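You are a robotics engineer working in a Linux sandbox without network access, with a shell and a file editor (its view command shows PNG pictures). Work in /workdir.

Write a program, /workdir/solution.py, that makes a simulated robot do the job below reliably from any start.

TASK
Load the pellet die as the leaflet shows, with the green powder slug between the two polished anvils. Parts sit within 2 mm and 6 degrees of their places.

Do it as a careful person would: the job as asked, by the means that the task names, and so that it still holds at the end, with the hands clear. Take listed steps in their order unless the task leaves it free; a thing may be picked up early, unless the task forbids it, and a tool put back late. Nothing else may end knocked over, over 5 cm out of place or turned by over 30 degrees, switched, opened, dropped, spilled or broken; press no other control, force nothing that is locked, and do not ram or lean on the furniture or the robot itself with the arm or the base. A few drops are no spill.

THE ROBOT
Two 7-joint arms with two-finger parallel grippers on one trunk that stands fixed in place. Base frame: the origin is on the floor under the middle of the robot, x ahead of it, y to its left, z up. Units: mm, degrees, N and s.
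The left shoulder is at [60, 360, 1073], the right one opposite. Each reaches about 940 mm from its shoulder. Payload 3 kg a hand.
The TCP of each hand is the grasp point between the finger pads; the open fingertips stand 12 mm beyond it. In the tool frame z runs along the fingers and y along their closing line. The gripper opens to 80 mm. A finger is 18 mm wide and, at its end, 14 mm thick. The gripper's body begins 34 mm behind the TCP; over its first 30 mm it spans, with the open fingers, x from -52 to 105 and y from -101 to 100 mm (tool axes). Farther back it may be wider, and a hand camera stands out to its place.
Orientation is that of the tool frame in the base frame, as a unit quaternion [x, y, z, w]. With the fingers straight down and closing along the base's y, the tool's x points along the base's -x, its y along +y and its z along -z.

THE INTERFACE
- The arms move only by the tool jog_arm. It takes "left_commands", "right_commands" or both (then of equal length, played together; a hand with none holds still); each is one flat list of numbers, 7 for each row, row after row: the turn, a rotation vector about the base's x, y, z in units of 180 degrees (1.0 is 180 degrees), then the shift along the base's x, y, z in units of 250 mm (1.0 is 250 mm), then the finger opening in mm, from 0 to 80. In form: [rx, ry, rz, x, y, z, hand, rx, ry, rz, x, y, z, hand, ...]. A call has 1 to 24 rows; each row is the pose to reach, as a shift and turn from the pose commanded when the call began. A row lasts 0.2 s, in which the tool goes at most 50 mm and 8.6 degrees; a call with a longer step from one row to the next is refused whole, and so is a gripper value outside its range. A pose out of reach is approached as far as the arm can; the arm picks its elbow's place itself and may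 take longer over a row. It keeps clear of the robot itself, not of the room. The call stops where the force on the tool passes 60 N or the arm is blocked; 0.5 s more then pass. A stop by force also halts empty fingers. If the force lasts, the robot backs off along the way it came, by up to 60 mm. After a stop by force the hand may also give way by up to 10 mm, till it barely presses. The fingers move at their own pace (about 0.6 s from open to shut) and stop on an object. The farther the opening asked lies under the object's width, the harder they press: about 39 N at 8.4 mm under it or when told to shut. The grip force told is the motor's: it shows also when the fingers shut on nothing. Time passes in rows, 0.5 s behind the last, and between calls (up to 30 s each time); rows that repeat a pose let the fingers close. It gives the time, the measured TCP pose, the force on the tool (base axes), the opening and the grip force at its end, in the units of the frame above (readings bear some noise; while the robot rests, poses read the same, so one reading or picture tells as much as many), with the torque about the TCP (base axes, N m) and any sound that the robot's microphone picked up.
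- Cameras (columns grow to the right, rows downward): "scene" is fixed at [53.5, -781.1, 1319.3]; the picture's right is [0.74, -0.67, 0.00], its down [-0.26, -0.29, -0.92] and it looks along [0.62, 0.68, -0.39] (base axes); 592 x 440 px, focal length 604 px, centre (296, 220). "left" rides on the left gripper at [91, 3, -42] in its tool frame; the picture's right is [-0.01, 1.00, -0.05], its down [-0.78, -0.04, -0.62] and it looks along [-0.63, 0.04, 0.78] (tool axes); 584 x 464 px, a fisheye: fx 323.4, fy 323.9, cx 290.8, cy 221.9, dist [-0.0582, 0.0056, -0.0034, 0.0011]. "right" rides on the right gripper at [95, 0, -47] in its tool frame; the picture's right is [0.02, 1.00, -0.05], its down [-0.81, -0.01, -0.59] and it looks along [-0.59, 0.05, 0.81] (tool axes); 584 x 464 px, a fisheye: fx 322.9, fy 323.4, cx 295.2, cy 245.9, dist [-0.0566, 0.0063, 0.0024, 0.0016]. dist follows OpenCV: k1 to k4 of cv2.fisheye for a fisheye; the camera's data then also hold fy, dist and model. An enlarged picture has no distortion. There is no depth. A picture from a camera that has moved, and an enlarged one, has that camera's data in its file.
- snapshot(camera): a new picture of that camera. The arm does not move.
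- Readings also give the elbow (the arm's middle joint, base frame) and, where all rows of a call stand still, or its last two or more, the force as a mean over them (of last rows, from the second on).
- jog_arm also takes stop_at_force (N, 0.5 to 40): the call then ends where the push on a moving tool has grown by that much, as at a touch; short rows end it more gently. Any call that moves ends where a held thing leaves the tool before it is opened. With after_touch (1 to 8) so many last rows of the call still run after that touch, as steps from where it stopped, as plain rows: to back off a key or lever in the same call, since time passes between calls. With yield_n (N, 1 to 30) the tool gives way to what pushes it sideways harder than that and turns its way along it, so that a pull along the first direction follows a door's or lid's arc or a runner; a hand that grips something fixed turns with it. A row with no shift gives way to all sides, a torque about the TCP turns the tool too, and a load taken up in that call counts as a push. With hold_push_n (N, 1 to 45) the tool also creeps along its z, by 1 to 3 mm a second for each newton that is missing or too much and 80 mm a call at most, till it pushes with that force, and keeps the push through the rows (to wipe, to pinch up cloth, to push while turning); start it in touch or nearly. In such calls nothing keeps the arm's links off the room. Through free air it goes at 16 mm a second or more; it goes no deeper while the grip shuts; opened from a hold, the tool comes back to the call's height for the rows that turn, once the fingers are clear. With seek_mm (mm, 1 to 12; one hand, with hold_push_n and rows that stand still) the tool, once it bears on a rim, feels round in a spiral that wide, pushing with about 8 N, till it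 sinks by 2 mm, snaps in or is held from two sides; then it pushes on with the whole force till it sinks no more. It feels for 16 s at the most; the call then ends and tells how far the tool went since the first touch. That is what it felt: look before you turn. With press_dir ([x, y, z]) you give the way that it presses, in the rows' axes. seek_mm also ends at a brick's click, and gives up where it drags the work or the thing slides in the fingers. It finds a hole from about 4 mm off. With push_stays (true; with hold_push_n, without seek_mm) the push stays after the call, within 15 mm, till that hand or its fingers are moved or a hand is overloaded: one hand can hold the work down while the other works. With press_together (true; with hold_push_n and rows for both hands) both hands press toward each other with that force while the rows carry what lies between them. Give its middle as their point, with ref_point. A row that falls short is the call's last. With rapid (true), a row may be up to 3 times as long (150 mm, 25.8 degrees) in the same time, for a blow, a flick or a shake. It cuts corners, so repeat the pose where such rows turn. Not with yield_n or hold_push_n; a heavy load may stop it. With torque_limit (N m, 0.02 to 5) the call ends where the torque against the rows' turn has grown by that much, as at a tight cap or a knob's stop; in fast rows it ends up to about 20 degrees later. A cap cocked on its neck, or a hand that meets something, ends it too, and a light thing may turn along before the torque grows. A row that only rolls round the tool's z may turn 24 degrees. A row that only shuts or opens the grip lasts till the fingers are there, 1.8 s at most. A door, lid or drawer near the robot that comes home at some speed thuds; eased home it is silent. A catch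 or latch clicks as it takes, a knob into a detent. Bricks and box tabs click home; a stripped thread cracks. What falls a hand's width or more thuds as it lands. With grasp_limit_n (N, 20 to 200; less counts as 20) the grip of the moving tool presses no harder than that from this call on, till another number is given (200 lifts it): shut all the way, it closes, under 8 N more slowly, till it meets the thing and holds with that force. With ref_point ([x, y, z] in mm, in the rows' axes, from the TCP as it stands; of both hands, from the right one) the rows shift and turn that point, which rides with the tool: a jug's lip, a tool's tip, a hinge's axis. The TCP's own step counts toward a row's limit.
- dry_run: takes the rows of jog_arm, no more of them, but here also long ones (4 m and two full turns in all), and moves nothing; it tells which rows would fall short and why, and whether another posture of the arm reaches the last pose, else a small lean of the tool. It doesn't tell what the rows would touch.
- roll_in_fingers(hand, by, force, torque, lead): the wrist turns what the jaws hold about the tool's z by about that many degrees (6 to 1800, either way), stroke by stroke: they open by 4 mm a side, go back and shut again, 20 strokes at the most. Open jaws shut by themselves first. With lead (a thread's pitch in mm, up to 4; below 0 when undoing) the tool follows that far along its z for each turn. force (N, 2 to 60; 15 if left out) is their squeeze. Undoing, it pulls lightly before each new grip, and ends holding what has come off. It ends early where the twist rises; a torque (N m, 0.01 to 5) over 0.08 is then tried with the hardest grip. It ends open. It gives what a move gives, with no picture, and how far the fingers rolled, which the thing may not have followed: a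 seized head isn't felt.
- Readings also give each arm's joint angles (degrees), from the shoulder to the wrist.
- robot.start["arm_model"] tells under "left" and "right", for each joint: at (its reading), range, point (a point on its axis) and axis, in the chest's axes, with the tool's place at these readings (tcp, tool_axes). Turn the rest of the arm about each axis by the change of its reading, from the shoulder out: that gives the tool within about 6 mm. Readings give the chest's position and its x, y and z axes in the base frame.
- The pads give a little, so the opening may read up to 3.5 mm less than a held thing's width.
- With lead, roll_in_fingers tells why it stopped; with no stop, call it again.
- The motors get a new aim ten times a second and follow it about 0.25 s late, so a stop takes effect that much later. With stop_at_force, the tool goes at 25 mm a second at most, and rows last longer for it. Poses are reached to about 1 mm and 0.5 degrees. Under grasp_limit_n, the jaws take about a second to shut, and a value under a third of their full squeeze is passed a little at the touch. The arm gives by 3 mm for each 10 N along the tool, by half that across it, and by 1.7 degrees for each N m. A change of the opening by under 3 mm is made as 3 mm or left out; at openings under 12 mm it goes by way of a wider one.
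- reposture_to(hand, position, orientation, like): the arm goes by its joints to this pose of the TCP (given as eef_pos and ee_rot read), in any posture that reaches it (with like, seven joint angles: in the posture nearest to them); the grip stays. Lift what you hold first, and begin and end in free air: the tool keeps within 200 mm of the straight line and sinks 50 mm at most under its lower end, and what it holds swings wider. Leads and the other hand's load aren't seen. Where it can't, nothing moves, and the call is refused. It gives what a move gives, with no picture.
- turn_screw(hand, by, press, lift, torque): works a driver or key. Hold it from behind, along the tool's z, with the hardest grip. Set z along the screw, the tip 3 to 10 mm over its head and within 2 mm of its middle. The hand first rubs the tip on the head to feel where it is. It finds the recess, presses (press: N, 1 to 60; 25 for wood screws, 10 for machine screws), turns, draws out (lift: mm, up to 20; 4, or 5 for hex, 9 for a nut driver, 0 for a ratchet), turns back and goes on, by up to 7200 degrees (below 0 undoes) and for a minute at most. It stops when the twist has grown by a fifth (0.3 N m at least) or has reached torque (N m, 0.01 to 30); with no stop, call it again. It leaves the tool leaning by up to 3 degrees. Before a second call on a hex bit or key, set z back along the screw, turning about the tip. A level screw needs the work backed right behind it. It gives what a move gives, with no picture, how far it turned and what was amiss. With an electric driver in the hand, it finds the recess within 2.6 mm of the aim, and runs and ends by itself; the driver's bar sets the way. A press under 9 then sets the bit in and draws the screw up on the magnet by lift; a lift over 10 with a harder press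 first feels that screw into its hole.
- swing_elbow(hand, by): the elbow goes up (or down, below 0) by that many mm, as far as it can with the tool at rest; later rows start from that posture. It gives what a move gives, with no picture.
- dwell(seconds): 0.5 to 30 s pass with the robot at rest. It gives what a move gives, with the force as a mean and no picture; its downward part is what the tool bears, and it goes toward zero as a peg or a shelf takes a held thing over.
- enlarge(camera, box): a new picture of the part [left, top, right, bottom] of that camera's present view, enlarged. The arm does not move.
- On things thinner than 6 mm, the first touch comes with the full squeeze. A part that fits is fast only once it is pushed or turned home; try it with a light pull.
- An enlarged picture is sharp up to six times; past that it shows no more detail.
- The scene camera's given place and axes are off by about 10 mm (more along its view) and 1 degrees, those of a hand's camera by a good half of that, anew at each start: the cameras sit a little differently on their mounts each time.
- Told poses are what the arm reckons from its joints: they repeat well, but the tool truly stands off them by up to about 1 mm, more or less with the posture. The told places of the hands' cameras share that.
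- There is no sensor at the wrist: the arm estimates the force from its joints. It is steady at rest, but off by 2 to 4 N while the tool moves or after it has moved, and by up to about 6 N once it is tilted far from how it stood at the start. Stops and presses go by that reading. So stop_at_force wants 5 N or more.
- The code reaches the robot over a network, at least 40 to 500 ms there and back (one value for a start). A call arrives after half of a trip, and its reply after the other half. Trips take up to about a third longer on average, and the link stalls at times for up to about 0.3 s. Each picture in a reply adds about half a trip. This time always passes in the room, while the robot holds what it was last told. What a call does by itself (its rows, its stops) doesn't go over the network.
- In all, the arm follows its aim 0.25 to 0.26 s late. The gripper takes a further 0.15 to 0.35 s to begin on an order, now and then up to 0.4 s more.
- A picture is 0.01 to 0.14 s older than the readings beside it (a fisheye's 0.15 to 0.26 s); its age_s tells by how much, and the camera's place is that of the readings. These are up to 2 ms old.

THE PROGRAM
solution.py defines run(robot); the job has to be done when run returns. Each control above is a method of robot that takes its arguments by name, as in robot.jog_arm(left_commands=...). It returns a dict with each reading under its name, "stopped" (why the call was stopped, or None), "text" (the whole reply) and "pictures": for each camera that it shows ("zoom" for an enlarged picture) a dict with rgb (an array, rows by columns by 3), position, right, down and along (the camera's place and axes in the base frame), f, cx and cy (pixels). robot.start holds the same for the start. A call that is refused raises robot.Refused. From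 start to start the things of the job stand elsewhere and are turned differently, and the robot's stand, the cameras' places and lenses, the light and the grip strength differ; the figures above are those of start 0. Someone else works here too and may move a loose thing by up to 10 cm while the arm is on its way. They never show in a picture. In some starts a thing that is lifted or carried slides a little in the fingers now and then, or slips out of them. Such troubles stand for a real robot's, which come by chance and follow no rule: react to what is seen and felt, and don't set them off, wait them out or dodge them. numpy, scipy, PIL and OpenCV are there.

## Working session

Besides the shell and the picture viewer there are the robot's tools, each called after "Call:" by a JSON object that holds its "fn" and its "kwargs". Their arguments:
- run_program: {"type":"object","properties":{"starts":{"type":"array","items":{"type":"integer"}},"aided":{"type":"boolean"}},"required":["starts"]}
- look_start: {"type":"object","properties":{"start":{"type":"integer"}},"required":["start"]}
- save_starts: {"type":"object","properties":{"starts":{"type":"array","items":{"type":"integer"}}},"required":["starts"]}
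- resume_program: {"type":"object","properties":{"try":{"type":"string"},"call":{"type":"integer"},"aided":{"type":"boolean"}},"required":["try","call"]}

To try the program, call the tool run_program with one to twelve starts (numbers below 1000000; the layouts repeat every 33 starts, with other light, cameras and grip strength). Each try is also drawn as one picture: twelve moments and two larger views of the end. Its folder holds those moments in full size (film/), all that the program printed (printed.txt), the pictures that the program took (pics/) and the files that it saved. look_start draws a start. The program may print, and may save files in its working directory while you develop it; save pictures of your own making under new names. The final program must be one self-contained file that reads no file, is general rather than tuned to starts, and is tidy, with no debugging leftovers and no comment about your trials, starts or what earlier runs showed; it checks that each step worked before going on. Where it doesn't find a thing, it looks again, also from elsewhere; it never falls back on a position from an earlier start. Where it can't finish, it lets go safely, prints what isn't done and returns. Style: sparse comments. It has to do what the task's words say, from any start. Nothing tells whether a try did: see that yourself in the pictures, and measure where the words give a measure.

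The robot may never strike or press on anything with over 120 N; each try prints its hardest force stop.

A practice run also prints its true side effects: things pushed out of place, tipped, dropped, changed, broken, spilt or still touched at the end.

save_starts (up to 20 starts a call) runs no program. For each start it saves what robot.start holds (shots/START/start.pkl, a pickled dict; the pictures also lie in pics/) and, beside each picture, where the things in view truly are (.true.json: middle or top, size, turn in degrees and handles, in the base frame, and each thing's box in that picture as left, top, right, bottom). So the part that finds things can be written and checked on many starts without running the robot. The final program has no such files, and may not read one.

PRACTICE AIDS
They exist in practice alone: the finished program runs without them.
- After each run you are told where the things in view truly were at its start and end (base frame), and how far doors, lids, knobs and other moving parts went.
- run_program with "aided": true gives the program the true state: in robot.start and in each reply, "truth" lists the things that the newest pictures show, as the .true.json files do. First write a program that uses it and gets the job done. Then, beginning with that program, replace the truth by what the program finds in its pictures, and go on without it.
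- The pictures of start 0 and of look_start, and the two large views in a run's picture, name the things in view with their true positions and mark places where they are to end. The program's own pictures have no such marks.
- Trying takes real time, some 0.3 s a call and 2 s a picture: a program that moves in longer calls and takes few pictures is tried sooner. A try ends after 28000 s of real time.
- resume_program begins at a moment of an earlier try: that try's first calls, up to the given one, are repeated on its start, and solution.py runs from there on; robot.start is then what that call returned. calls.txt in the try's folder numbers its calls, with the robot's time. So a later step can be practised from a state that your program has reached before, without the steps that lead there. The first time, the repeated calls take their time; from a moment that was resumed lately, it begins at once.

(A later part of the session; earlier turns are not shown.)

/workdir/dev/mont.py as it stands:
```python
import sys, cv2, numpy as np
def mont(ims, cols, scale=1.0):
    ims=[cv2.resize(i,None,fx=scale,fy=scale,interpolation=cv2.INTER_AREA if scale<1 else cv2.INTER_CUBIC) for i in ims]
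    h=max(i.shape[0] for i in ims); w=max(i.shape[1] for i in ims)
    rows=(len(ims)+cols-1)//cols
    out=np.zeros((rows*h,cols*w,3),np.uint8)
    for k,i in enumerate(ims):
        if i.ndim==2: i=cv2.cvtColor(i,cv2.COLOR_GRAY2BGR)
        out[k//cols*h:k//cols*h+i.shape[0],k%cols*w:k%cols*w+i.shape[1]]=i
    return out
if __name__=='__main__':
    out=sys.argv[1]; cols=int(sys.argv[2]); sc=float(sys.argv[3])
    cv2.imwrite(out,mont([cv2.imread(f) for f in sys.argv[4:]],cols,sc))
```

View /workdir/runs/048_start31/film.png

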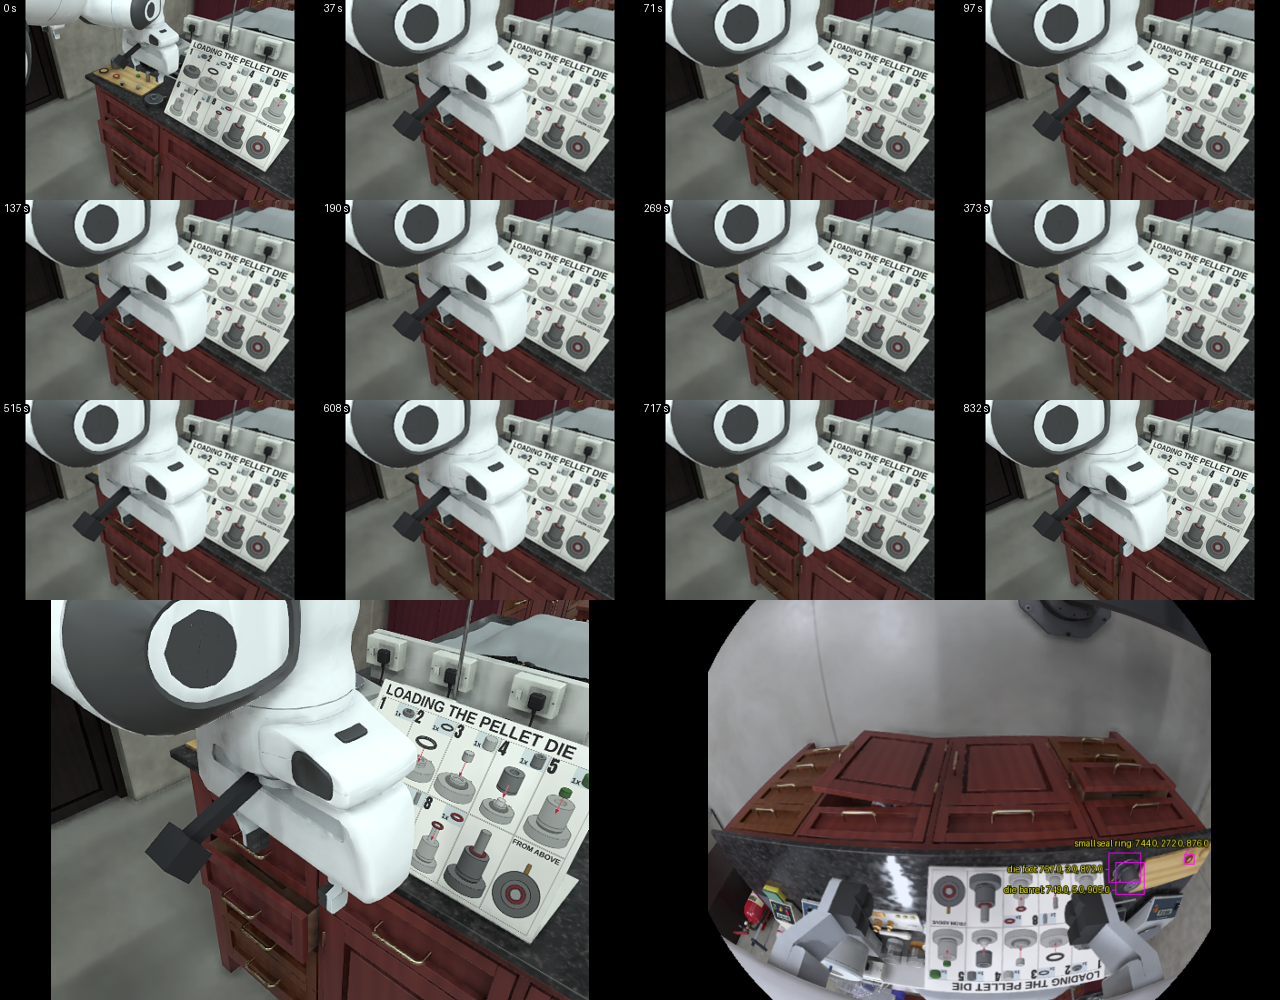

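Call:
{"fn": "run_program", "kwargs": {"starts": [10,11,15,16,17,19,20,24,28,30], "aided": true}}

```text
start 10: the program ran to its end; ended at 463 s after 371 calls; force stops 0; side effects: none; picture: runs/049_start10/film.png
truly, at the start (base frame, mm): die foot middle [743.0, 30.0, 870.0], turned -32.0 degrees; large seal ring middle [698.0, 351.0, 876.0], turned -170.0 degrees; polished anvil middle [713.0, 191.0, 873.0], turned 136.0 degrees; die barrel middle [766.0, 384.0, 890.0], turned 7.0 degrees; green powder slug middle [736.0, 151.0, 871.0], turned -165.0 degrees; polished anvil middle [797.0, 242.0, 873.0], turned -71.0 degrees; long plunger middle [803.0, 168.0, 891.0], turned -43.0 degrees; small seal ring middle [716.0, 271.0, 876.0], turned 175.0 degrees; die leaflet middle [800.0, -284.0, 987.0], turned -84.0 degrees; die parts board middle [757.0, 248.0, 866.0], turned -78.0 degrees
truly, at the end (base frame, mm): die foot middle [745.0, 29.0, 870.0], turned -32.0 degrees; large seal ring middle [740.0, 21.0, 878.0], turned -162.0 degrees; polished anvil middle [713.0, 191.0, 873.0], turned 136.0 degrees; die barrel middle [766.0, 384.0, 890.0], turned 7.0 degrees; green powder slug middle [736.0, 151.0, 871.0], turned -165.0 degrees; polished anvil middle [797.0, 242.0, 873.0], turned -71.0 degrees; long plunger middle [803.0, 168.0, 891.0], turned -43.0 degrees; small seal ring middle [716.0, 271.0, 876.0], turned 175.0 degrees
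truly, parts that move: balance tare button slides from 0 (shut) to 3 (open) mm: -0 at the start, -0 to -0 on the way, -0 at the end; hot plate stirrer heat dial turns from 0 (shut) to 240 (open) degrees: 98.6 at the start, 98.6 to 98.6 on the way, 98.6 at the end; balance power switch turns from -7 (shut) to 7 (open) degrees: -7 at the start, -7 to -7 on the way, -7 at the end; hot plate stirrer power switch turns from -7 (shut) to 7 (open) degrees: -7 at the start, -7 to -7 on the way, -7 at the end; hot plate stirrer speed dial turns from 0 (shut) to 240 (open) degrees: 66.4 at the start, 66.4 to 66.4 on the way, 66.4 at the end; balance pan slides from -1 (shut) to 6 (open) mm: -0 at the start, -0 to -0 on the way, -0 at the end; main bench first top drawer slides from 0 (shut) to 370 (open) mm: 0 at the start, 0 to 0 on the way, 0 at the end
Trying again: the hand met something on its way down.
Trying again: the hand met something on its way down.
Trying again: the hand met something on its way down.
Trying again: the hand met something on its way down.
Trying again: the hand met something on its way down.
Trying again: the hand met something on its way down.
Trying again: the hand met something on its way down.
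Trying again: the hand met something on its way down.
Trying again: the hand met something on its way down.
Trying again: the hand met something on its way down.
Trying again: the hand met something on its way down.
Trying again: the hand met something on its way down.
Trying again: the hand met something on its way down.
Trying again: the hand met something on its way down.
Trying again: the hand met something on its way down.
Trying again: the hand met something on its way down.
Trying again: the hand met something on its way down.
Trying again: the hand met something on its way down.
Trying again: the hand met something on its way down.
Trying again: the hand met something on its way down.
Trying again: the hand met something on its way down.
Trying again: the hand met something on its way down.
Not put in: large ring, anvil, barrel, slug, anvil, plunger, small ring.

start 11: the program ran to its end; ended at 449 s after 324 calls; force stops 0; side effects: none; picture: runs/049_start11/film.png
truly, at the start (base frame, mm): die foot middle [711.0, -13.0, 873.0], turned 138.0 degrees; large seal ring middle [744.0, 340.0, 879.0], turned -179.0 degrees; polished anvil middle [740.0, 184.0, 876.0], turned -95.0 degrees; die barrel middle [812.0, 318.0, 891.0], turned -21.0 degrees; green powder slug middle [711.0, 132.0, 874.0], turned -117.0 degrees; polished anvil middle [794.0, 180.0, 876.0], turned 112.0 degrees; long plunger middle [805.0, 140.0, 892.0], turned 127.0 degrees; small seal ring middle [740.0, 263.0, 879.0], turned 177.0 degrees; die leaflet middle [818.0, -280.0, 991.0], turned -86.0 degrees; die parts board middle [779.0, 232.0, 870.0], turned -93.0 degrees; chalk suspension tube middle [974.0, -228.0, 906.0], turned -88.0 degrees;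 chalk suspension tube middle [972.0, -159.0, 906.0], turned -88.0 degrees
truly, at the end (base frame, mm): die foot middle [712.0, -13.0, 873.0], turned 138.0 degrees; large seal ring middle [718.0, -8.0, 879.0], turned -76.0 degrees; die barrel middle [718.0, -7.0, 904.0], turned -25.0 degrees; long plunger middle [718.0, -7.0, 946.0], turned 130.0 degrees; small seal ring middle [718.0, -7.0, 928.0], turned 173.0 degrees
truly, parts that move: balance tare button slides from 0 (shut) to 3 (open) mm: -0 at the start, -0 to -0 on the way, -0 at the end; balance power switch turns from -7 (shut) to 7 (open) degrees: -7 at the start, -7 to -7 on the way, -7 at the end; hot plate stirrer heat dial turns from 0 (shut) to 240 (open) degrees: 134.5 at the start, 134.5 to 134.5 on the way, 134.5 at the end; hot plate stirrer power switch turns from -7 (shut) to 7 (open) degrees: -7 at the start, -7 to -7 on the way, -7 at the end; hot plate stirrer speed dial turns from 0 (shut) to 240 (open) degrees: 21.8 at the start, 21.8 to 21.8 on the way, 21.8 at the end; balance pan slides from -1 (shut) to 6 (open) mm: 0 at the start, 0 to 0 on the way, 0 at the end; main bench first top drawer slides from 0 (shut) to 370 (open) mm: 0 at the start, 0 to 0 on the way, 0 at the end
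Trying again: the small ring slipped out of the fingers.
The die is loaded.

start 15: the program ran to its end; ended at 808 s after 580 calls; force stops 0; side effects: none; picture: runs/049_start15/film.png
truly, at the start (base frame, mm): die foot middle [734.0, -154.0, 860.0], turned 136.0 degrees; large seal ring middle [653.0, 198.0, 863.0], turned -168.0 degrees; polished anvil middle [681.0, 30.0, 861.0], turned -56.0 degrees; die barrel middle [728.0, 220.0, 878.0], turned -2.0 degrees; green powder slug middle [687.0, -41.0, 859.0], turned 161.0 degrees; polished anvil middle [746.0, 58.0, 861.0], turned -14.0 degrees; long plunger middle [782.0, 1.0, 879.0], turned -80.0 degrees; small seal ring middle [666.0, 116.0, 863.0], turned -169.0 degrees; die leaflet middle [671.0, -430.0, 976.0], turned -95.0 degrees; die parts board middle [712.0, 93.0, 854.0], turned -80.0 degrees; chalk suspension tube middle [853.0, -357.0, 894.0], turned -95.0 degrees; settled oxide tube middle [847.0, -430.0, 894.0], turned -95.0 degrees; wax tube middle [843.0, -467.0, 894.0], turned -95.0 degrees; chalk suspension tube middle [860.0, -284.0, 894.0], turned -95.0 degrees; yellow tube rack middle [852.0, -375.0, 866.0], turned -95.0 degrees; balance power switch middle [924.0, 175.0, 894.0], turned to -7.0 degrees (shut -7.0, open 7.0)
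truly, at the end (base frame, mm): die foot middle [731.0, -150.0, 860.0], turned 132.0 degrees; large seal ring middle [739.0, -143.0, 867.0], turned 148.0 degrees; polished anvil middle [738.0, -143.0, 879.0], turned -55.0 degrees; die barrel middle [738.0, -144.0, 895.0], turned -1.0 degrees; green powder slug middle [739.0, -144.0, 894.0], turned 122.0 degrees; polished anvil middle [738.0, -144.0, 909.0], turned -68.0 degrees; long plunger middle [739.0, -143.0, 944.0], turned -154.0 degrees; small seal ring middle [739.0, -143.0, 923.0], turned -173.0 degrees; die leaflet middle [671.0, -430.0, 976.0], turned -95.0 degrees
truly, parts that move: balance power switch turns from -7 (shut) to 7 (open) degrees: -7 at the start, -7 to -7 on the way, -7 at the end; balance tare button slides from 0 (shut) to 3 (open) mm: -0 at the start, -0 to -0 on the way, -0 at the end; hot plate stirrer heat dial turns from 0 (shut) to 240 (open) degrees: 157.3 at the start, 157.3 to 157.3 on the way, 157.3 at the end; balance pan slides from -1 (shut) to 6 (open) mm: 0 at the start, 0 to 0 on the way, 0 at the end; hot plate stirrer power switch turns from -7 (shut) to 7 (open) degrees: -7 at the start, -7 to -7 on the way, -7 at the end; hot plate stirrer speed dial turns from 0 (shut) to 240 (open) degrees: 144.3 at the start, 144.3 to 144.3 on the way, 144.3 at the end; main bench first top drawer slides from 0 (shut) to 370 (open) mm: 0 at the start, 0 to 0 on the way, 0 at the end; main bench first upper drawer slides from 0 (shut) to 370 (open) mm: 31.1 at the start, 31.1 to 31.1 on the way, 31.1 at the end
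Trying again: the large ring would not go in.
Trying again: the large ring would not go in.
Trying again: the large ring would not go in.
The die is loaded.

start 16: the program ran to its end; ended at 358 s after 254 calls; force stops 0; side effects: none; picture: runs/049_start16/film.png
truly, at the start (base frame, mm): die foot middle [746.0, -194.0, 867.0], turned -102.0 degrees; large seal ring middle [666.0, 145.0, 871.0], turned -7.0 degrees; polished anvil middle [657.0, -22.0, 869.0], turned 97.0 degrees; die barrel middle [732.0, 147.0, 886.0], turned 146.0 degrees; green powder slug middle [758.0, -11.0, 867.0], turned -164.0 degrees; polished anvil middle [703.0, -71.0, 869.0], turned -46.0 degrees; long plunger middle [754.0, -83.0, 887.0], turned 145.0 degrees; small seal ring middle [675.0, 63.0, 871.0], turned 172.0 degrees; die leaflet middle [718.0, -475.0, 984.0], turned -93.0 degrees; die parts board middle [718.0, 38.0, 862.0], turned -84.0 degrees; chalk suspension tube middle [881.0, -339.0, 904.0], turned -94.0 degrees; chalk suspension tube middle [876.0, -415.0, 904.0], turned -94.0 degrees; settled oxide tube middle [870.0, -492.0, 904.0], turned -94.0 degrees; yellow tube rack middle [874.0, -435.0, 875.0], turned -94.0 degrees; hot plate stirrer speed dial middle [910.0, -235.0, 904.0], turned to 25.1 degrees (shut 0.0, open 240.0); glass rod middle [859.0, -153.0, 855.0], turned -94.0 degrees
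truly, at the end (base frame, mm): die foot middle [746.0, -194.0, 867.0], turned -102.0 degrees; large seal ring middle [736.0, -192.0, 874.0], turned -51.0 degrees; polished anvil middle [737.0, -192.0, 886.0], turned 97.0 degrees; die barrel middle [737.0, -192.0, 902.0], turned 57.0 degrees; green powder slug middle [737.0, -191.0, 901.0], turned 148.0 degrees; polished anvil middle [737.0, -192.0, 915.0], turned -89.0 degrees; long plunger middle [737.0, -192.0, 949.0], turned 137.0 degrees; small seal ring middle [737.0, -192.0, 929.0], turned 168.0 degrees; die leaflet middle [718.0, -475.0, 984.0], turned -93.0 degrees
truly, parts that move: hot plate stirrer speed dial turns from 0 (shut) to 240 (open) degrees: 25.1 at the start, 25.1 to 25.1 on the way, 25.1 at the end; balance power switch turns from -7 (shut) to 7 (open) degrees: -7 at the start, -7 to -7 on the way, -7 at the end; balance tare button slides from 0 (shut) to 3 (open) mm: -0 at the start, -0 to -0 on the way, -0 at the end; hot plate stirrer heat dial turns from 0 (shut) to 240 (open) degrees: 216.2 at the start, 216.2 to 216.2 on the way, 216.2 at the end; hot plate stirrer power switch turns from -7 (shut) to 7 (open) degrees: -7 at the start, -7 to -7 on the way, -7 at the end; balance pan slides from -1 (shut) to 6 (open) mm: 0 at the start, 0 to 0 on the way, 0 at the end; main bench first top drawer slides from 0 (shut) to 370 (open) mm: 0 at the start, 0 to 0 on the way, 0 at the end
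The die is loaded.

start 17: the program ran to its end; ended at 332 s after 238 calls; force stops 0; side effects: none; picture: runs/049_start17/film.png
truly, at the start (base frame, mm): die foot middle [686.0, -102.0, 859.0], turned -163.0 degrees; large seal ring middle [641.0, 268.0, 864.0], turned 173.0 degrees; polished anvil middle [641.0, 142.0, 862.0], turned 119.0 degrees; die barrel middle [724.0, 246.0, 878.0], turned 11.0 degrees; green powder slug middle [635.0, 46.0, 860.0], turned 114.0 degrees; polished anvil middle [700.0, 122.0, 862.0], turned -120.0 degrees; long plunger middle [713.0, 68.0, 879.0], turned 157.0 degrees; small seal ring middle [644.0, 188.0, 864.0], turned 13.0 degrees; die parts board middle [682.0, 159.0, 855.0], turned -88.0 degrees; die leaflet middle [753.0, -378.0, 976.0], turned -84.0 degrees; balance power switch middle [884.0, 270.0, 895.0], turned to -7.0 degrees (shut -7.0, open 7.0); balance tare button middle [903.0, 126.0, 896.0], slid to -0.0 (shut 0.0, open 3.0)
truly, at the end (base frame, mm): die foot middle [686.0, -103.0, 859.0], turned -166.0 degrees; large seal ring middle [683.0, -94.0, 866.0], turned -174.0 degrees; die barrel middle [683.0, -94.0, 893.0], turned 10.0 degrees; long plunger middle [683.0, -94.0, 939.0], turned 154.0 degrees; small seal ring middle [683.0, -94.0, 920.0], turned 8.0 degrees
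truly, parts that move: balance power switch turns from -7 (shut) to 7 (open) degrees: -7 at the start, -7 to -7 on the way, -7 at the end; balance tare button slides from 0 (shut) to 3 (open) mm: -0 at the start, -0 to -0 on the way, -0 at the end; hot plate stirrer heat dial turns from 0 (shut) to 240 (open) degrees: 63.4 at the start, 63.4 to 63.4 on the way, 63.4 at the end; hot plate stirrer power switch turns from -7 (shut) to 7 (open) degrees: -7 at the start, -7 to -7 on the way, -7 at the end; balance pan slides from -1 (shut) to 6 (open) mm: 0.1 at the start, 0.1 to 0.1 on the way, 0.1 at the end; hot plate stirrer speed dial turns from 0 (shut) to 240 (open) degrees: 92.3 at the start, 92.3 to 92.3 on the way, 92.3 at the end; main bench first top drawer slides from 0 (shut) to 370 (open) mm: 0 at the start, 0 to 0 on the way, 0 at the end
The die is loaded.

start 19: the program ran to its end; ended at 403 s after 280 calls; force stops 0; side effects: none; picture: runs/049_start19/film.png
truly, at the start (base frame, mm): die foot middle [779.0, 6.0, 858.0], turned -106.0 degrees; large seal ring middle [738.0, 344.0, 864.0], turned -170.0 degrees; polished anvil middle [786.0, 196.0, 861.0], turned 32.0 degrees; die barrel middle [798.0, 355.0, 876.0], turned 32.0 degrees; green powder slug middle [711.0, 189.0, 859.0], turned -85.0 degrees; polished anvil middle [710.0, 125.0, 861.0], turned 156.0 degrees; long plunger middle [814.0, 97.0, 877.0], turned -120.0 degrees; small seal ring middle [731.0, 259.0, 864.0], turned 176.0 degrees; die leaflet middle [781.0, -292.0, 976.0], turned -84.0 degrees; die parts board middle [769.0, 225.0, 854.0], turned -94.0 degrees; chalk suspension tube middle [962.0, -141.0, 894.0], turned -77.0 degrees; chalk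 suspension tube middle [978.0, -213.0, 894.0], turned -77.0 degrees; hot plate stirrer speed dial middle [970.0, -27.0, 897.0], turned to 211.9 degrees (shut 0.0, open 240.0); yellow tube rack middle [982.0, -231.0, 866.0], turned -77.0 degrees; settled oxide tube middle [995.0, -286.0, 894.0], turned -77.0 degrees
truly, at the end (base frame, mm): die foot middle [779.0, 5.0, 858.0], turned -105.0 degrees; large seal ring middle [771.0, 8.0, 865.0], turned 168.0 degrees; die barrel middle [771.0, 7.0, 890.0], turned 29.0 degrees; long plunger middle [771.0, 8.0, 934.0], turned -136.0 degrees; small seal ring middle [771.0, 8.0, 916.0], turned 173.0 degrees
truly, parts that move: hot plate stirrer speed dial turns from 0 (shut) to 240 (open) degrees: 211.9 at the start, 211.9 to 211.9 on the way, 211.9 at the end; balance tare button slides from 0 (shut) to 3 (open) mm: -0 at the start, -0 to -0 on the way, -0 at the end; balance power switch turns from -7 (shut) to 7 (open) degrees: -7 at the start, -7 to -7 on the way, -7 at the end; hot plate stirrer heat dial turns from 0 (shut) to 240 (open) degrees: 60.8 at the start, 60.8 to 60.8 on the way, 60.8 at the end; hot plate stirrer power switch turns from -7 (shut) to 7 (open) degrees: -7 at the start, -7 to -7 on the way, -7 at the end; main bench first top drawer slides from 0 (shut) to 370 (open) mm: 29.5 at the start, 29.5 to 29.5 on the way, 29.5 at the end; balance pan slides from -1 (shut) to 6 (open) mm: 0 at the start, 0 to 0 on the way, 0 at the end
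Trying again: the anvil is not where it was seen.
The die is loaded.

start 20: the program ran to its end; ended at 528 s after 377 calls; force stops 0; side effects: none; picture: runs/049_start20/film.png
truly, at the start (base frame, mm): die foot middle [764.0, -176.0, 867.0], turned -146.0 degrees; large seal ring middle [660.0, 171.0, 872.0], turned -22.0 degrees; polished anvil middle [753.0, 21.0, 870.0], turned -105.0 degrees; die barrel middle [756.0, 162.0, 886.0], turned -2.0 degrees; green powder slug middle [667.0, -21.0, 868.0], turned 86.0 degrees; polished anvil middle [666.0, 18.0, 870.0], turned 160.0 degrees; long plunger middle [777.0, -5.0, 887.0], turned -48.0 degrees; small seal ring middle [667.0, 96.0, 872.0], turned -169.0 degrees; die leaflet middle [748.0, -448.0, 984.0], turned -90.0 degrees; die parts board middle [711.0, 73.0, 863.0], turned -83.0 degrees; balance power switch middle [918.0, 202.0, 901.0], turned to -7.0 degrees (shut -7.0, open 7.0); balance tare button middle [927.0, 63.0, 901.0], slid to -0.0 (shut 0.0, open 3.0); chalk suspension tube middle [912.0, -289.0, 901.0], turned -87.0 degrees
truly, at the end (base frame, mm): die foot middle [764.0, -177.0, 867.0], turned -147.0 degrees; large seal ring middle [760.0, -169.0, 875.0], turned -106.0 degrees; polished anvil middle [758.0, -116.0, 860.0], turned 51.0 degrees; die barrel middle [760.0, -169.0, 902.0], turned -3.0 degrees; green powder slug middle [760.0, -169.0, 901.0], turned 73.0 degrees; polished anvil middle [760.0, -169.0, 886.0], turned 160.0 degrees; long plunger middle [779.0, -6.0, 887.0], turned -47.0 degrees; small seal ring middle [669.0, 95.0, 872.0], turned -168.0 degrees
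truly, parts that move: balance power switch turns from -7 (shut) to 7 (open) degrees: -7 at the start, -7 to -7 on the way, -7 at the end; balance tare button slides from 0 (shut) to 3 (open) mm: -0 at the start, -0 to -0 on the way, -0 at the end; hot plate stirrer heat dial turns from 0 (shut) to 240 (open) degrees: 54.4 at the start, 54.4 to 54.4 on the way, 54.4 at the end; hot plate stirrer power switch turns from -7 (shut) to 7 (open) degrees: -7 at the start, -7 to -7 on the way, -7 at the end; hot plate stirrer speed dial turns from 0 (shut) to 240 (open) degrees: 81.6 at the start, 81.6 to 81.6 on the way, 81.6 at the end; balance pan slides from -1 (shut) to 6 (open) mm: 0 at the start, 0 to 0 on the way, 0 at the end; main bench first top drawer slides from 0 (shut) to 370 (open) mm: 0 at the start, 0 to 0 on the way, 0 at the end
Trying again: the anvil slipped out of the fingers.
Trying again: the anvil is out of reach.
Trying again: the anvil is out of reach.
Trying again: the anvil is out of reach.
Trying again: the anvil is out of reach.
Trying again: the anvil is out of reach.
Trying again: the anvil is out of reach.
Trying again: the anvil is out of reach.
Trying again: the anvil is out of reach.
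Trying again: the anvil is out of reach.
Trying again: the anvil is out of reach.
Trying again: the anvil is out of reach.
Trying again: the anvil is out of reach.
Trying again: the anvil is out of reach.
Trying again: the anvil is out of reach.
Trying again: the anvil is out of reach.
Trying again: there is no free way for the hand.
Trying again: the anvil is out of reach.
Trying again: the anvil is out of reach.
Trying again: the anvil is out of reach.
Trying again: the anvil is out of reach.
Trying again: the anvil is out of reach.
Trying again: the anvil is out of reach.
Trying again: the anvil is out of reach.
Not put in: anvil, plunger, small ring.

start 24: the program ran to its end; ended at 381 s after 260 calls; force stops 0; side effects: none; picture: runs/049_start24/film.png
truly, at the start (base frame, mm): die foot middle [695.0, -267.0, 870.0], turned 129.0 degrees; large seal ring middle [740.0, 98.0, 876.0], turned -24.0 degrees; polished anvil middle [781.0, -85.0, 873.0], turned 150.0 degrees; die barrel middle [819.0, 72.0, 890.0], turned 1.0 degrees; green powder slug middle [723.0, -73.0, 871.0], turned -117.0 degrees; polished anvil middle [699.0, -126.0, 873.0], turned 167.0 degrees; long plunger middle [799.0, -117.0, 891.0], turned 162.0 degrees; small seal ring middle [729.0, 13.0, 876.0], turned 159.0 degrees; die parts board middle [766.0, -24.0, 865.0], turned -97.0 degrees; balance power switch middle [950.0, 66.0, 905.0], turned to -7.0 degrees (shut -7.0, open 7.0); balance tare button middle [938.0, -79.0, 906.0], slid to -0.0 (shut 0.0, open 3.0)
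truly, at the end (base frame, mm): die foot middle [700.0, -266.0, 870.0], turned 130.0 degrees; large seal ring middle [708.0, -260.0, 878.0], turned 75.0 degrees; polished anvil middle [707.0, -260.0, 920.0], turned 147.0 degrees; die barrel middle [708.0, -259.0, 906.0], turned -36.0 degrees; green powder slug middle [708.0, -260.0, 905.0], turned -116.0 degrees; polished anvil middle [707.0, -259.0, 890.0], turned 164.0 degrees; long plunger middle [708.0, -260.0, 955.0], turned 160.0 degrees; small seal ring middle [708.0, -260.0, 934.0], turned 152.0 degrees
truly, parts that move: balance power switch turns from -7 (shut) to 7 (open) degrees: -7 at the start, -7 to -7 on the way, -7 at the end; balance tare button slides from 0 (shut) to 3 (open) mm: -0 at the start, -0 to -0 on the way, -0 at the end; hot plate stirrer heat dial turns from 0 (shut) to 240 (open) degrees: 131.3 at the start, 131.3 to 131.3 on the way, 131.3 at the end; balance pan slides from -1 (shut) to 6 (open) mm: 0.1 at the start, 0.1 to 0.1 on the way, 0.1 at the end; hot plate stirrer power switch turns from -7 (shut) to 7 (open) degrees: -7 at the start, -7 to -7 on the way, -7 at the end; hot plate stirrer speed dial turns from 0 (shut) to 240 (open) degrees: 93.1 at the start, 93.1 to 93.1 on the way, 93.1 at the end; main bench first top drawer slides from 0 (shut) to 370 (open) mm: 73.7 at the start, 73.7 to 73.7 on the way, 73.7 at the end
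The die is loaded.

start 28: the program ran to its end; ended at 345 s after 257 calls; force stops 0; side effects: none; picture: runs/049_start28/film.png
truly, at the start (base frame, mm): die foot middle [742.0, -2.0, 863.0], turned -24.0 degrees; large seal ring middle [774.0, 346.0, 870.0], turned -159.0 degrees; polished anvil middle [754.0, 198.0, 867.0], turned -5.0 degrees; die barrel middle [852.0, 352.0, 882.0], turned 9.0 degrees; green powder slug middle [848.0, 176.0, 865.0], turned -69.0 degrees; polished anvil middle [746.0, 122.0, 867.0], turned -115.0 degrees; long plunger middle [823.0, 124.0, 883.0], turned -101.0 degrees; small seal ring middle [768.0, 271.0, 870.0], turned -9.0 degrees; die leaflet middle [816.0, -303.0, 981.0], turned -89.0 degrees; chalk suspension tube middle [980.0, -195.0, 899.0], turned -84.0 degrees; chalk suspension tube middle [972.0, -123.0, 899.0], turned -84.0 degrees; yellow tube rack middle [982.0, -213.0, 872.0], turned -84.0 degrees
truly, at the end (base frame, mm): die foot middle [742.0, -2.0, 863.0], turned -24.0 degrees; large seal ring middle [739.0, -9.0, 870.0], turned -125.0 degrees; die barrel middle [739.0, -9.0, 894.0], turned 5.0 degrees; long plunger middle [739.0, -9.0, 937.0], turned -104.0 degrees; small seal ring middle [739.0, -8.0, 919.0], turned -13.0 degrees
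truly, parts that move: balance tare button slides from 0 (shut) to 3 (open) mm: -0 at the start, -0 to -0 on the way, -0 at the end; balance power switch turns from -7 (shut) to 7 (open) degrees: -7 at the start, -7 to -7 on the way, -7 at the end; hot plate stirrer heat dial turns from 0 (shut) to 240 (open) degrees: 65 at the start, 65 to 65 on the way, 65 at the end; hot plate stirrer power switch turns from -7 (shut) to 7 (open) degrees: -7 at the start, -7 to -7 on the way, -7 at the end; balance pan slides from -1 (shut) to 6 (open) mm: 0 at the start, 0 to 0 on the way, 0 at the end; hot plate stirrer speed dial turns from 0 (shut) to 240 (open) degrees: 124.8 at the start, 124.8 to 124.8 on the way, 124.8 at the end; main bench first top drawer slides from 0 (shut) to 370 (open) mm: 0 at the start, 0 to 0 on the way, 0 at the end
The die is loaded.

start 30: the program ran to its end; ended at 1077 s after 654 calls; force stops 0; side effects: none; picture: runs/049_start30/film.png
truly, at the start (base frame, mm): die foot middle [651.0, -137.0, 872.0], turned 76.0 degrees; large seal ring middle [722.0, 224.0, 876.0], turned 2.0 degrees; polished anvil middle [701.0, 88.0, 874.0], turned -37.0 degrees; die barrel middle [801.0, 213.0, 891.0], turned 23.0 degrees; green powder slug middle [706.0, -1.0, 872.0], turned 32.0 degrees; polished anvil middle [797.0, 69.0, 874.0], turned 143.0 degrees; long plunger middle [784.0, 6.0, 892.0], turned -92.0 degrees; small seal ring middle [718.0, 139.0, 876.0], turned -172.0 degrees; die leaflet middle [704.0, -429.0, 988.0], turned -93.0 degrees; die parts board middle [758.0, 105.0, 866.0], turned -93.0 degrees; balance power switch middle [947.0, 207.0, 905.0], turned to -7.0 degrees (shut -7.0, open 7.0);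 balance tare button middle [941.0, 70.0, 905.0], slid to -0.0 (shut 0.0, open 3.0)
truly, at the end (base frame, mm): die foot middle [651.0, -136.0, 872.0], turned 76.0 degrees; large seal ring middle [660.0, -139.0, 880.0], turned 39.0 degrees; die barrel middle [661.0, -139.0, 909.0], turned 16.0 degrees; long plunger middle [661.0, -139.0, 958.0], turned -93.0 degrees; small seal ring middle [661.0, -139.0, 937.0], turned -168.0 degrees; die leaflet middle [704.0, -429.0, 988.0], turned -93.0 degrees
truly, parts that move: balance power switch turns from -7 (shut) to 7 (open) degrees: -7 at the start, -7 to -7 on the way, -7 at the end; balance tare button slides from 0 (shut) to 3 (open) mm: -0 at the start, -0 to -0 on the way, -0 at the end; hot plate stirrer heat dial turns from 0 (shut) to 240 (open) degrees: 227.1 at the start, 227.1 to 227.1 on the way, 227.1 at the end; hot plate stirrer power switch turns from -7 (shut) to 7 (open) degrees: -7 at the start, -7 to -7 on the way, -7 at the end; hot plate stirrer speed dial turns from 0 (shut) to 240 (open) degrees: 176.3 at the start, 176.3 to 176.3 on the way, 176.3 at the end; balance pan slides from -1 (shut) to 6 (open) mm: 0 at the start, 0 to 0 on the way, 0 at the end; main bench first top drawer slides from 0 (shut) to 370 (open) mm: 0 at the start, 0 to 0 on the way, 0 at the end
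Trying again: the die foot was not seen clearly.
Trying again: the die foot was not seen clearly.
Trying again: the die foot was not seen clearly.
Trying again: the small ring slipped out of the fingers.
Trying again: the small ring slipped out of the fingers.
The die is loaded.
```

```bash
cd /workdir && python3 dev/sum.py 49 | cut -c1-560; grep -v -E "weigh|find |route" runs/049_start10/out.txt | sed -n 12,40p | cut -c1-230
```

```text
== 049_start10 464 #90 cpu 39.18 | Not put in: large ring, anvil, barrel, slug, anvil, plunger, small rin
    T la/l0/6> [#16 STOP the force on the tool changed ] la/l0/1 [#24 ASKEW [0.2 0.4 20.6 -0.2 0.2] 0.692 ERR[0.3 0.2 -1.] la/l0/0 [#27 STOP the force on the tool changed ] [#27 SETBA the hand met something on its way down] la/l0/0 [#30 STOP the force on the tool changed ] [#30 SETBA the hand met something on its way down] la/l0/0 [#33 STOP the force on the tool changed ] [#33 SETBA the hand met something on its way down] la/l0/0 [#36 STOP the force on the tool changed ] [#36 SETBA the hand met something on its way down] la/l0/0 [#39 STOP the force on th
== 049_start11 449 #65 cpu 27.06 | The die is loaded.
    T {#13 inspect 0.90 2.0 0.7 0.5} la/l0/7> [#16 STOP the force on the tool changed ] la/l10/6 {#22 load 0.42 0.8 -3.7 -5.4} {#23 load 0.65 2.1 -1.9 -1.6} an/l0/0 [#30 SEEK [0.8 -0.6 -1.2 0.8 -0.1 -0.1] [-4.10 -0.200 7] ba/l0/0 sl/l0/0 an/l-8/1 pl/l0/0 sm/l0/0.^ [#59 SETBA the small ring slipped out of the fingers] sm/l0/0.^.:..:::..:....^.....^
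== 049_start15 808 #126 cpu 48.78 | The die is loaded.
    T T T T T T T T la/l0/10> la/r-8/4 [#54 SETBA the large ring would not go in] U la/r-8/4 [#65 SETBA the large ring would not go in] la/r-8/4 [#76 SETBA the large ring would not go in] la/r-8/4 an/r18/3 [#90 SEEK [-2.3 3.4 -0.3 0.8 -0.1 -0.3] [0.000 -3.00 7.] ba/l0/6> ba/r-8/1 sl/r0/0 an/r-8/1 pl/r-8/1 sm/r0/0.^
== 049_start16 358 #60 cpu 23.94 | The die is loaded.
    T la/l0/6> la/r0/1 U an/r0/0 ba/r-15/3 sl/r-8/1 an/r0/1 pl/r0/0 {#53 die 0.88 -0.9 0.8 2.1} sm/r0/0.^ {#59 die 0.89 -0.1 0.5 2.0} {#60 die 0.89 -0.5 0.4 2.1}
== 049_start17 332 #60 cpu 23.61 | The die is loaded.
    T la/l0/6> la/l0/1 an/l0/0 ba/l0/0 sl/l0/0 [#41 SEEK [-2.1 0.8 -1.7 0.9 -0.1 0.2] [1.900 -1.800 9.] an/l0/0 {#48 die 0.90 -0.5 -1.6 2.1} {#48 seated 0.97 0.7 -2.2 1.3} pl/l0/0 U sm/l0/0.^
== 049_start19 403 #71 cpu 26.35 | The die is loaded.
    T T T la/l0/5> [#24 STOP the force on the tool changed ] la/l0/0 an/l-8/1 {#35 inspect 0 -48.3 32.3 -0.6} [#35 SETBA the anvil is not where it was seen] an/l-8/1 [#40 SEEK [0.4 -0.7 -0.4 -1.5 -0.1 -0.4] [-0.800 1.200 ] ba/l-8/1 sl/l-8/1 an/l-8/1 pl/l-8/1 sm/l-8/3.^
== 049_start20 528 #100 cpu 57.78 | Not put in: anvil, plunger, small ring.
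    T la/l0/6> la/r0/1 an/r0/0 ba/l0/6> {#34 load 0.47 0.7 0.3 7.3} {#35 load 0.47 1.0 0.2 7.7} [#35 STOP the force on the tool changed ] ba/r0/1 U sl/r0/0 [#46 SEEK [-0.3 0.5 -0.9 -0.8 0.2 -0.0] [-1.800 -1.600 ] an/r-8/2 {#52 load 0.26 0.6 19.3 93.8} [#52 SETBA the anvil slipped out of the fingers] [#54 SETBA the anvil is out of reach] [#56 SETBA the anvil is out of reach] [#58 SETBA the anvil is out of reach] [#60 SETBA the anvil is out of reach] [#62 SETBA the anvil is out of reach] [#64 SETBA the anvil is out of reach] [#66 SETBA the anvil is out of 
== 049_start24 381 #60 cpu 24.03 | The die is loaded.
    T la/l0/7> [#16 STOP the force on the tool changed ] la/r0/1 U an/r0/0 ba/r25/5 sl/r0/0 an/r-15/3 pl/r0/0 sm/r0/0.^
== 049_start28 345 #60 cpu 22.43 | The die is loaded.
    T la/l0/5> la/l0/0 an/l0/0 ba/l-8/1 sl/l-8/4 an/l0/0 pl/l-8/1 sm/l0/0.......^
== 049_start30 1077 #155 cpu 65.89 | The die is loaded.
    {#9 foot  -0.9 8.8 12.1} [#9 SETBA the die foot was not seen clearly] {#19 foot  -0.9 8.1 11.7} [#19 SETBA the die foot was not seen clearly] {#29 foot  -1.0 8.0 11.5} [#29 SETBA the die foot was not seen clearly] T T T T T T T T T T T T T T T la/l0/6> la/l0/0 an/l0/0 ba/l-8/1 sl/l0/1 an/l25/4 pl/l-8/1 U sm/l0/1...^ [#144 SETBA the small ring slipped out of the fingers] sm/l0/1.^ {#148 load 0.42 -2.5 1.0 3.3} [#148 SETBA the small ring slipped out of the fingers] sm/l0/1.:....:....^ {#154 seated 0.24 -3.7 1.5 -43.8} [#154 ASKEW [2.3 -0.5 121.1 -0.5 -
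40 #11 TIP large ring -2.92 left 222.6 -1
45 #12 inspect large ring [697.4 351.6 873.0 -0.1 0.2] share 0.823 moved [1.1 0.4 0.9] ERR[-0.6 0.6 -0.4] yaw -170
53 #12 tipped 48.80 23.90 [0.500 1.300 2.90]
57 #13 inspect large ring [705.4 343.5 872.8 15.3 14.0] share 0.920 moved [2.6 -2.2 -0.2] ERR[-0.0 -0.2 -0.8] tilt 21 yaw -168
57 #13 PLAN large ring 5.67 left [705.4 343.5 872.8 15.3 14.0] lean 0 yaws 229.9 233.1 20.97 [768.9 281.6 864.0 0.0 0.0]
62 #14 inspect large ring [705.0 343.4 872.5 15.3 14.0] share 0.911 moved [-0.4 -0.1 -0.2] ERR[-0.4 -0.3 -1.0] tilt 21 yaw -168
68 #14 gripped 7.20 37.40 7.03
69 #15 load large ring share 0.903 True moved [-1.7 2.6 0.4 14.7 13.6] 7.20 37.60 ERR[0.2 0.5 -0.5] tilt 20 yaw -168
73 #16 load large ring share 0.874 True moved [-0.5 0.2 0.2 13.9 14.3] 7.20 37.90 ERR[0.2 0.7 -0.2] tilt 20 yaw -164
76 #16 STOP stopped in row 11 (left hand): the force on the tool changed by as muc [752.9 294.1 892.4 233.1 0.1 0.1] aim [752.2 294.2 877.7 233.1 0.0 0.0] [-0.700 1.000 3.40] 7.20 37.60 [6.3 37.2 -1.0 91.5 0.9 51.3 58.0]
79 #17 clings 0.168 ERR[5.8 -5.2 39.4] yaw -166
83 #17 settle miss [-0.2 -0.5 -0.7 -0.0 0.1 -0.1]
86 #18 settle miss [-0.3 -0.6 0.9 -0.1 0.0 0.0]
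87 #19 board [755.6 246.1 864.0] 101.5 [307.4 142.3] 0.892 [[757.0 248.0 866.0] -78.00 [309.0 141.0] 0]
87 #19 PLAN large ring 0.641 left [765.9 283.6 864.0 0.0 0.0] lean 0 yaws 225.2 228.9 20.97 None
92 #20 inspect large ring [766.8 283.9 864.5 -0.1 0.2] share 0.914 moved [0.8 0.3 0.4] ERR[-0.2 -0.1 0.1] yaw -166
97 #20 gripped 7.40 27.30 7.03
99 #21 load large ring share 0.881 True moved [-0.0 0.4 0.2 -0.1 0.1] 7.40 26.90 ERR[-0.1 -0.0 0.2] yaw -167
103 #22 load large ring share 0.895 True moved [-0.0 -0.1 0.1 -0.4 0.1] 7.40 27.60 ERR[0.5 0.5 -0.4] yaw -163
103 #22 die [737.7 22.0 853.9] share 0.849 moved [0.3 -0.0 -0.1] ERR[-0.5 -0.4 0.1]
107 #22 lowered None [0.1 -0.3 1.9 -0.2 -0.0 0.3] [0.500 1.200 7.90] 7.40 27.20
110 #23 clings 0.205 ERR[3.2 -3.2 38.7] yaw -162
110 #24 die [738.1 21.8 853.7] share 0.854 moved [0.4 -0.1 -0.2] ERR[-0.2 -0.6 -0.2]
110 #24 seated large ring share 0.902 colour 0.125 [0.3 0.4 -0.1 -0.0 0.0] ERR[0.3 0.2 -1.0] yaw -162
110 #24 ASKEW [0.2 0.4 20.6 -0.2 0.2] 0.692 ERR[0.3 0.2 -1.1] yaw -162
118 #26 board [755.6 246.5 864.0] 101.5 [307.4 142.3] 0.892 [[757.0 248.0 866.0] -78.00 [309.0 141.0] 0]
118 #26 PLAN large ring 0.002 left [738.3 22.2 874.3 -0.2 0.2] lean 0 yaws 188.9 188.9 20.97 None
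122 #27 inspect large ring [738.5 22.2 874.5 -0.0 0.0] share 0.655 moved [0.2 -0.0 0.1] ERR[0.5 0.2 -0.9] yaw -162
123 #27 settle miss [-0.1 -0.5 -1.0 0.1 0.1 -0.4]
```

```bash
cd /workdir && cat dev/see.py; cat dev/off.py; python3 dev/see.py 3 0.7 049_start10:22,24,27 049_start30:4,6,8
```

```text
import sys,pickle,cv2,numpy as np; sys.path.insert(0,'/workdir/dev')
from mont import mont
# see.py cols scale run:idx,idx ...
ims=[]
for a in sys.argv[3:]:
    r,sel=a.split(':'); L=pickle.load(open(f'/workdir/runs/{r}/views.pkl','rb'))
    idx=[i for i,v in enumerate(L) if v['marks']] if sel=='m' else [j for s in sel.split(',') for j in (range(int(s.split('-')[0]),int(s.split('-')[1])+1) if '-' in s else [int(s)])]
    for i in idx:
        v=L[i]; im=cv2.imdecode(v['jpg'],1)[...,::-1].copy(); c=cv2.imdecode(v['clear'],0); cv2.drawContours(im,cv2.findContours(c,cv2.RETR_LIST,cv2.CHAIN_APPROX_SIMPLE)[0],-1,(255,128,0),1)
        for m,col in zip(v['marks'],[(0,255,255),(0,255,0),(255,0,255)]*9):
            for q in m:
                if abs(q).max()<5000: cv2.circle(im,tuple(np.round(q*16).astype(int)),14,col,-1,cv2.LINE_AA,4)
        im=cv2.resize(im,(584,584),interpolation=cv2.INTER_AREA) if float(sys.argv[2])<=1 else im
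        cv2.putText(im,f"{r[-2:]}:{i}",(4,30),0,1.1,(0,255,255),2); ims.append(im)
cv2.imwrite('/workdir/dev/m1.png',mont(ims,int(sys.argv[1]),min(1,float(sys.argv[2])))); print(len(ims))
import sys,pickle,time; sys.path.insert(0,'/workdir/dev')
from lib import *
import lib
from mont import mont
def load(run): return pickle.load(open(f'/workdir/runs/{run}/views.pkl','rb'))
def mk(v):
    w=View(cv2.imdecode(v['jpg'],1),v['eye'],v['axes'],v['focal'],v['centre']); w.clear=cv2.imdecode(v['clear'],0); lib._S['truth']=v['truth']; return w
def draw(w,pts,label=''):
    im=w.rgb[...,::-1].copy()
    for m,col in zip(pts,[(0,255,255),(0,255,0),(255,0,255)]*9):
        for q in m:
            if abs(q).max()<5000: cv2.circle(im,tuple(np.round(q*16).astype(int)),14,col,-1,cv2.LINE_AA,4)
    im=cv2.resize(im,(584,584),interpolation=cv2.INTER_AREA); cv2.putText(im,label,(4,30),0,1.1,(0,255,255),2); return im
def outl(w,shape,pose): return w.project(shape.outline(w,pose,2)[0]@attitude(pose).T+pose[:3])
def save(ims,cols,sc): cv2.imwrite('/workdir/dev/m1.png',mont(ims,cols,sc))
6
```

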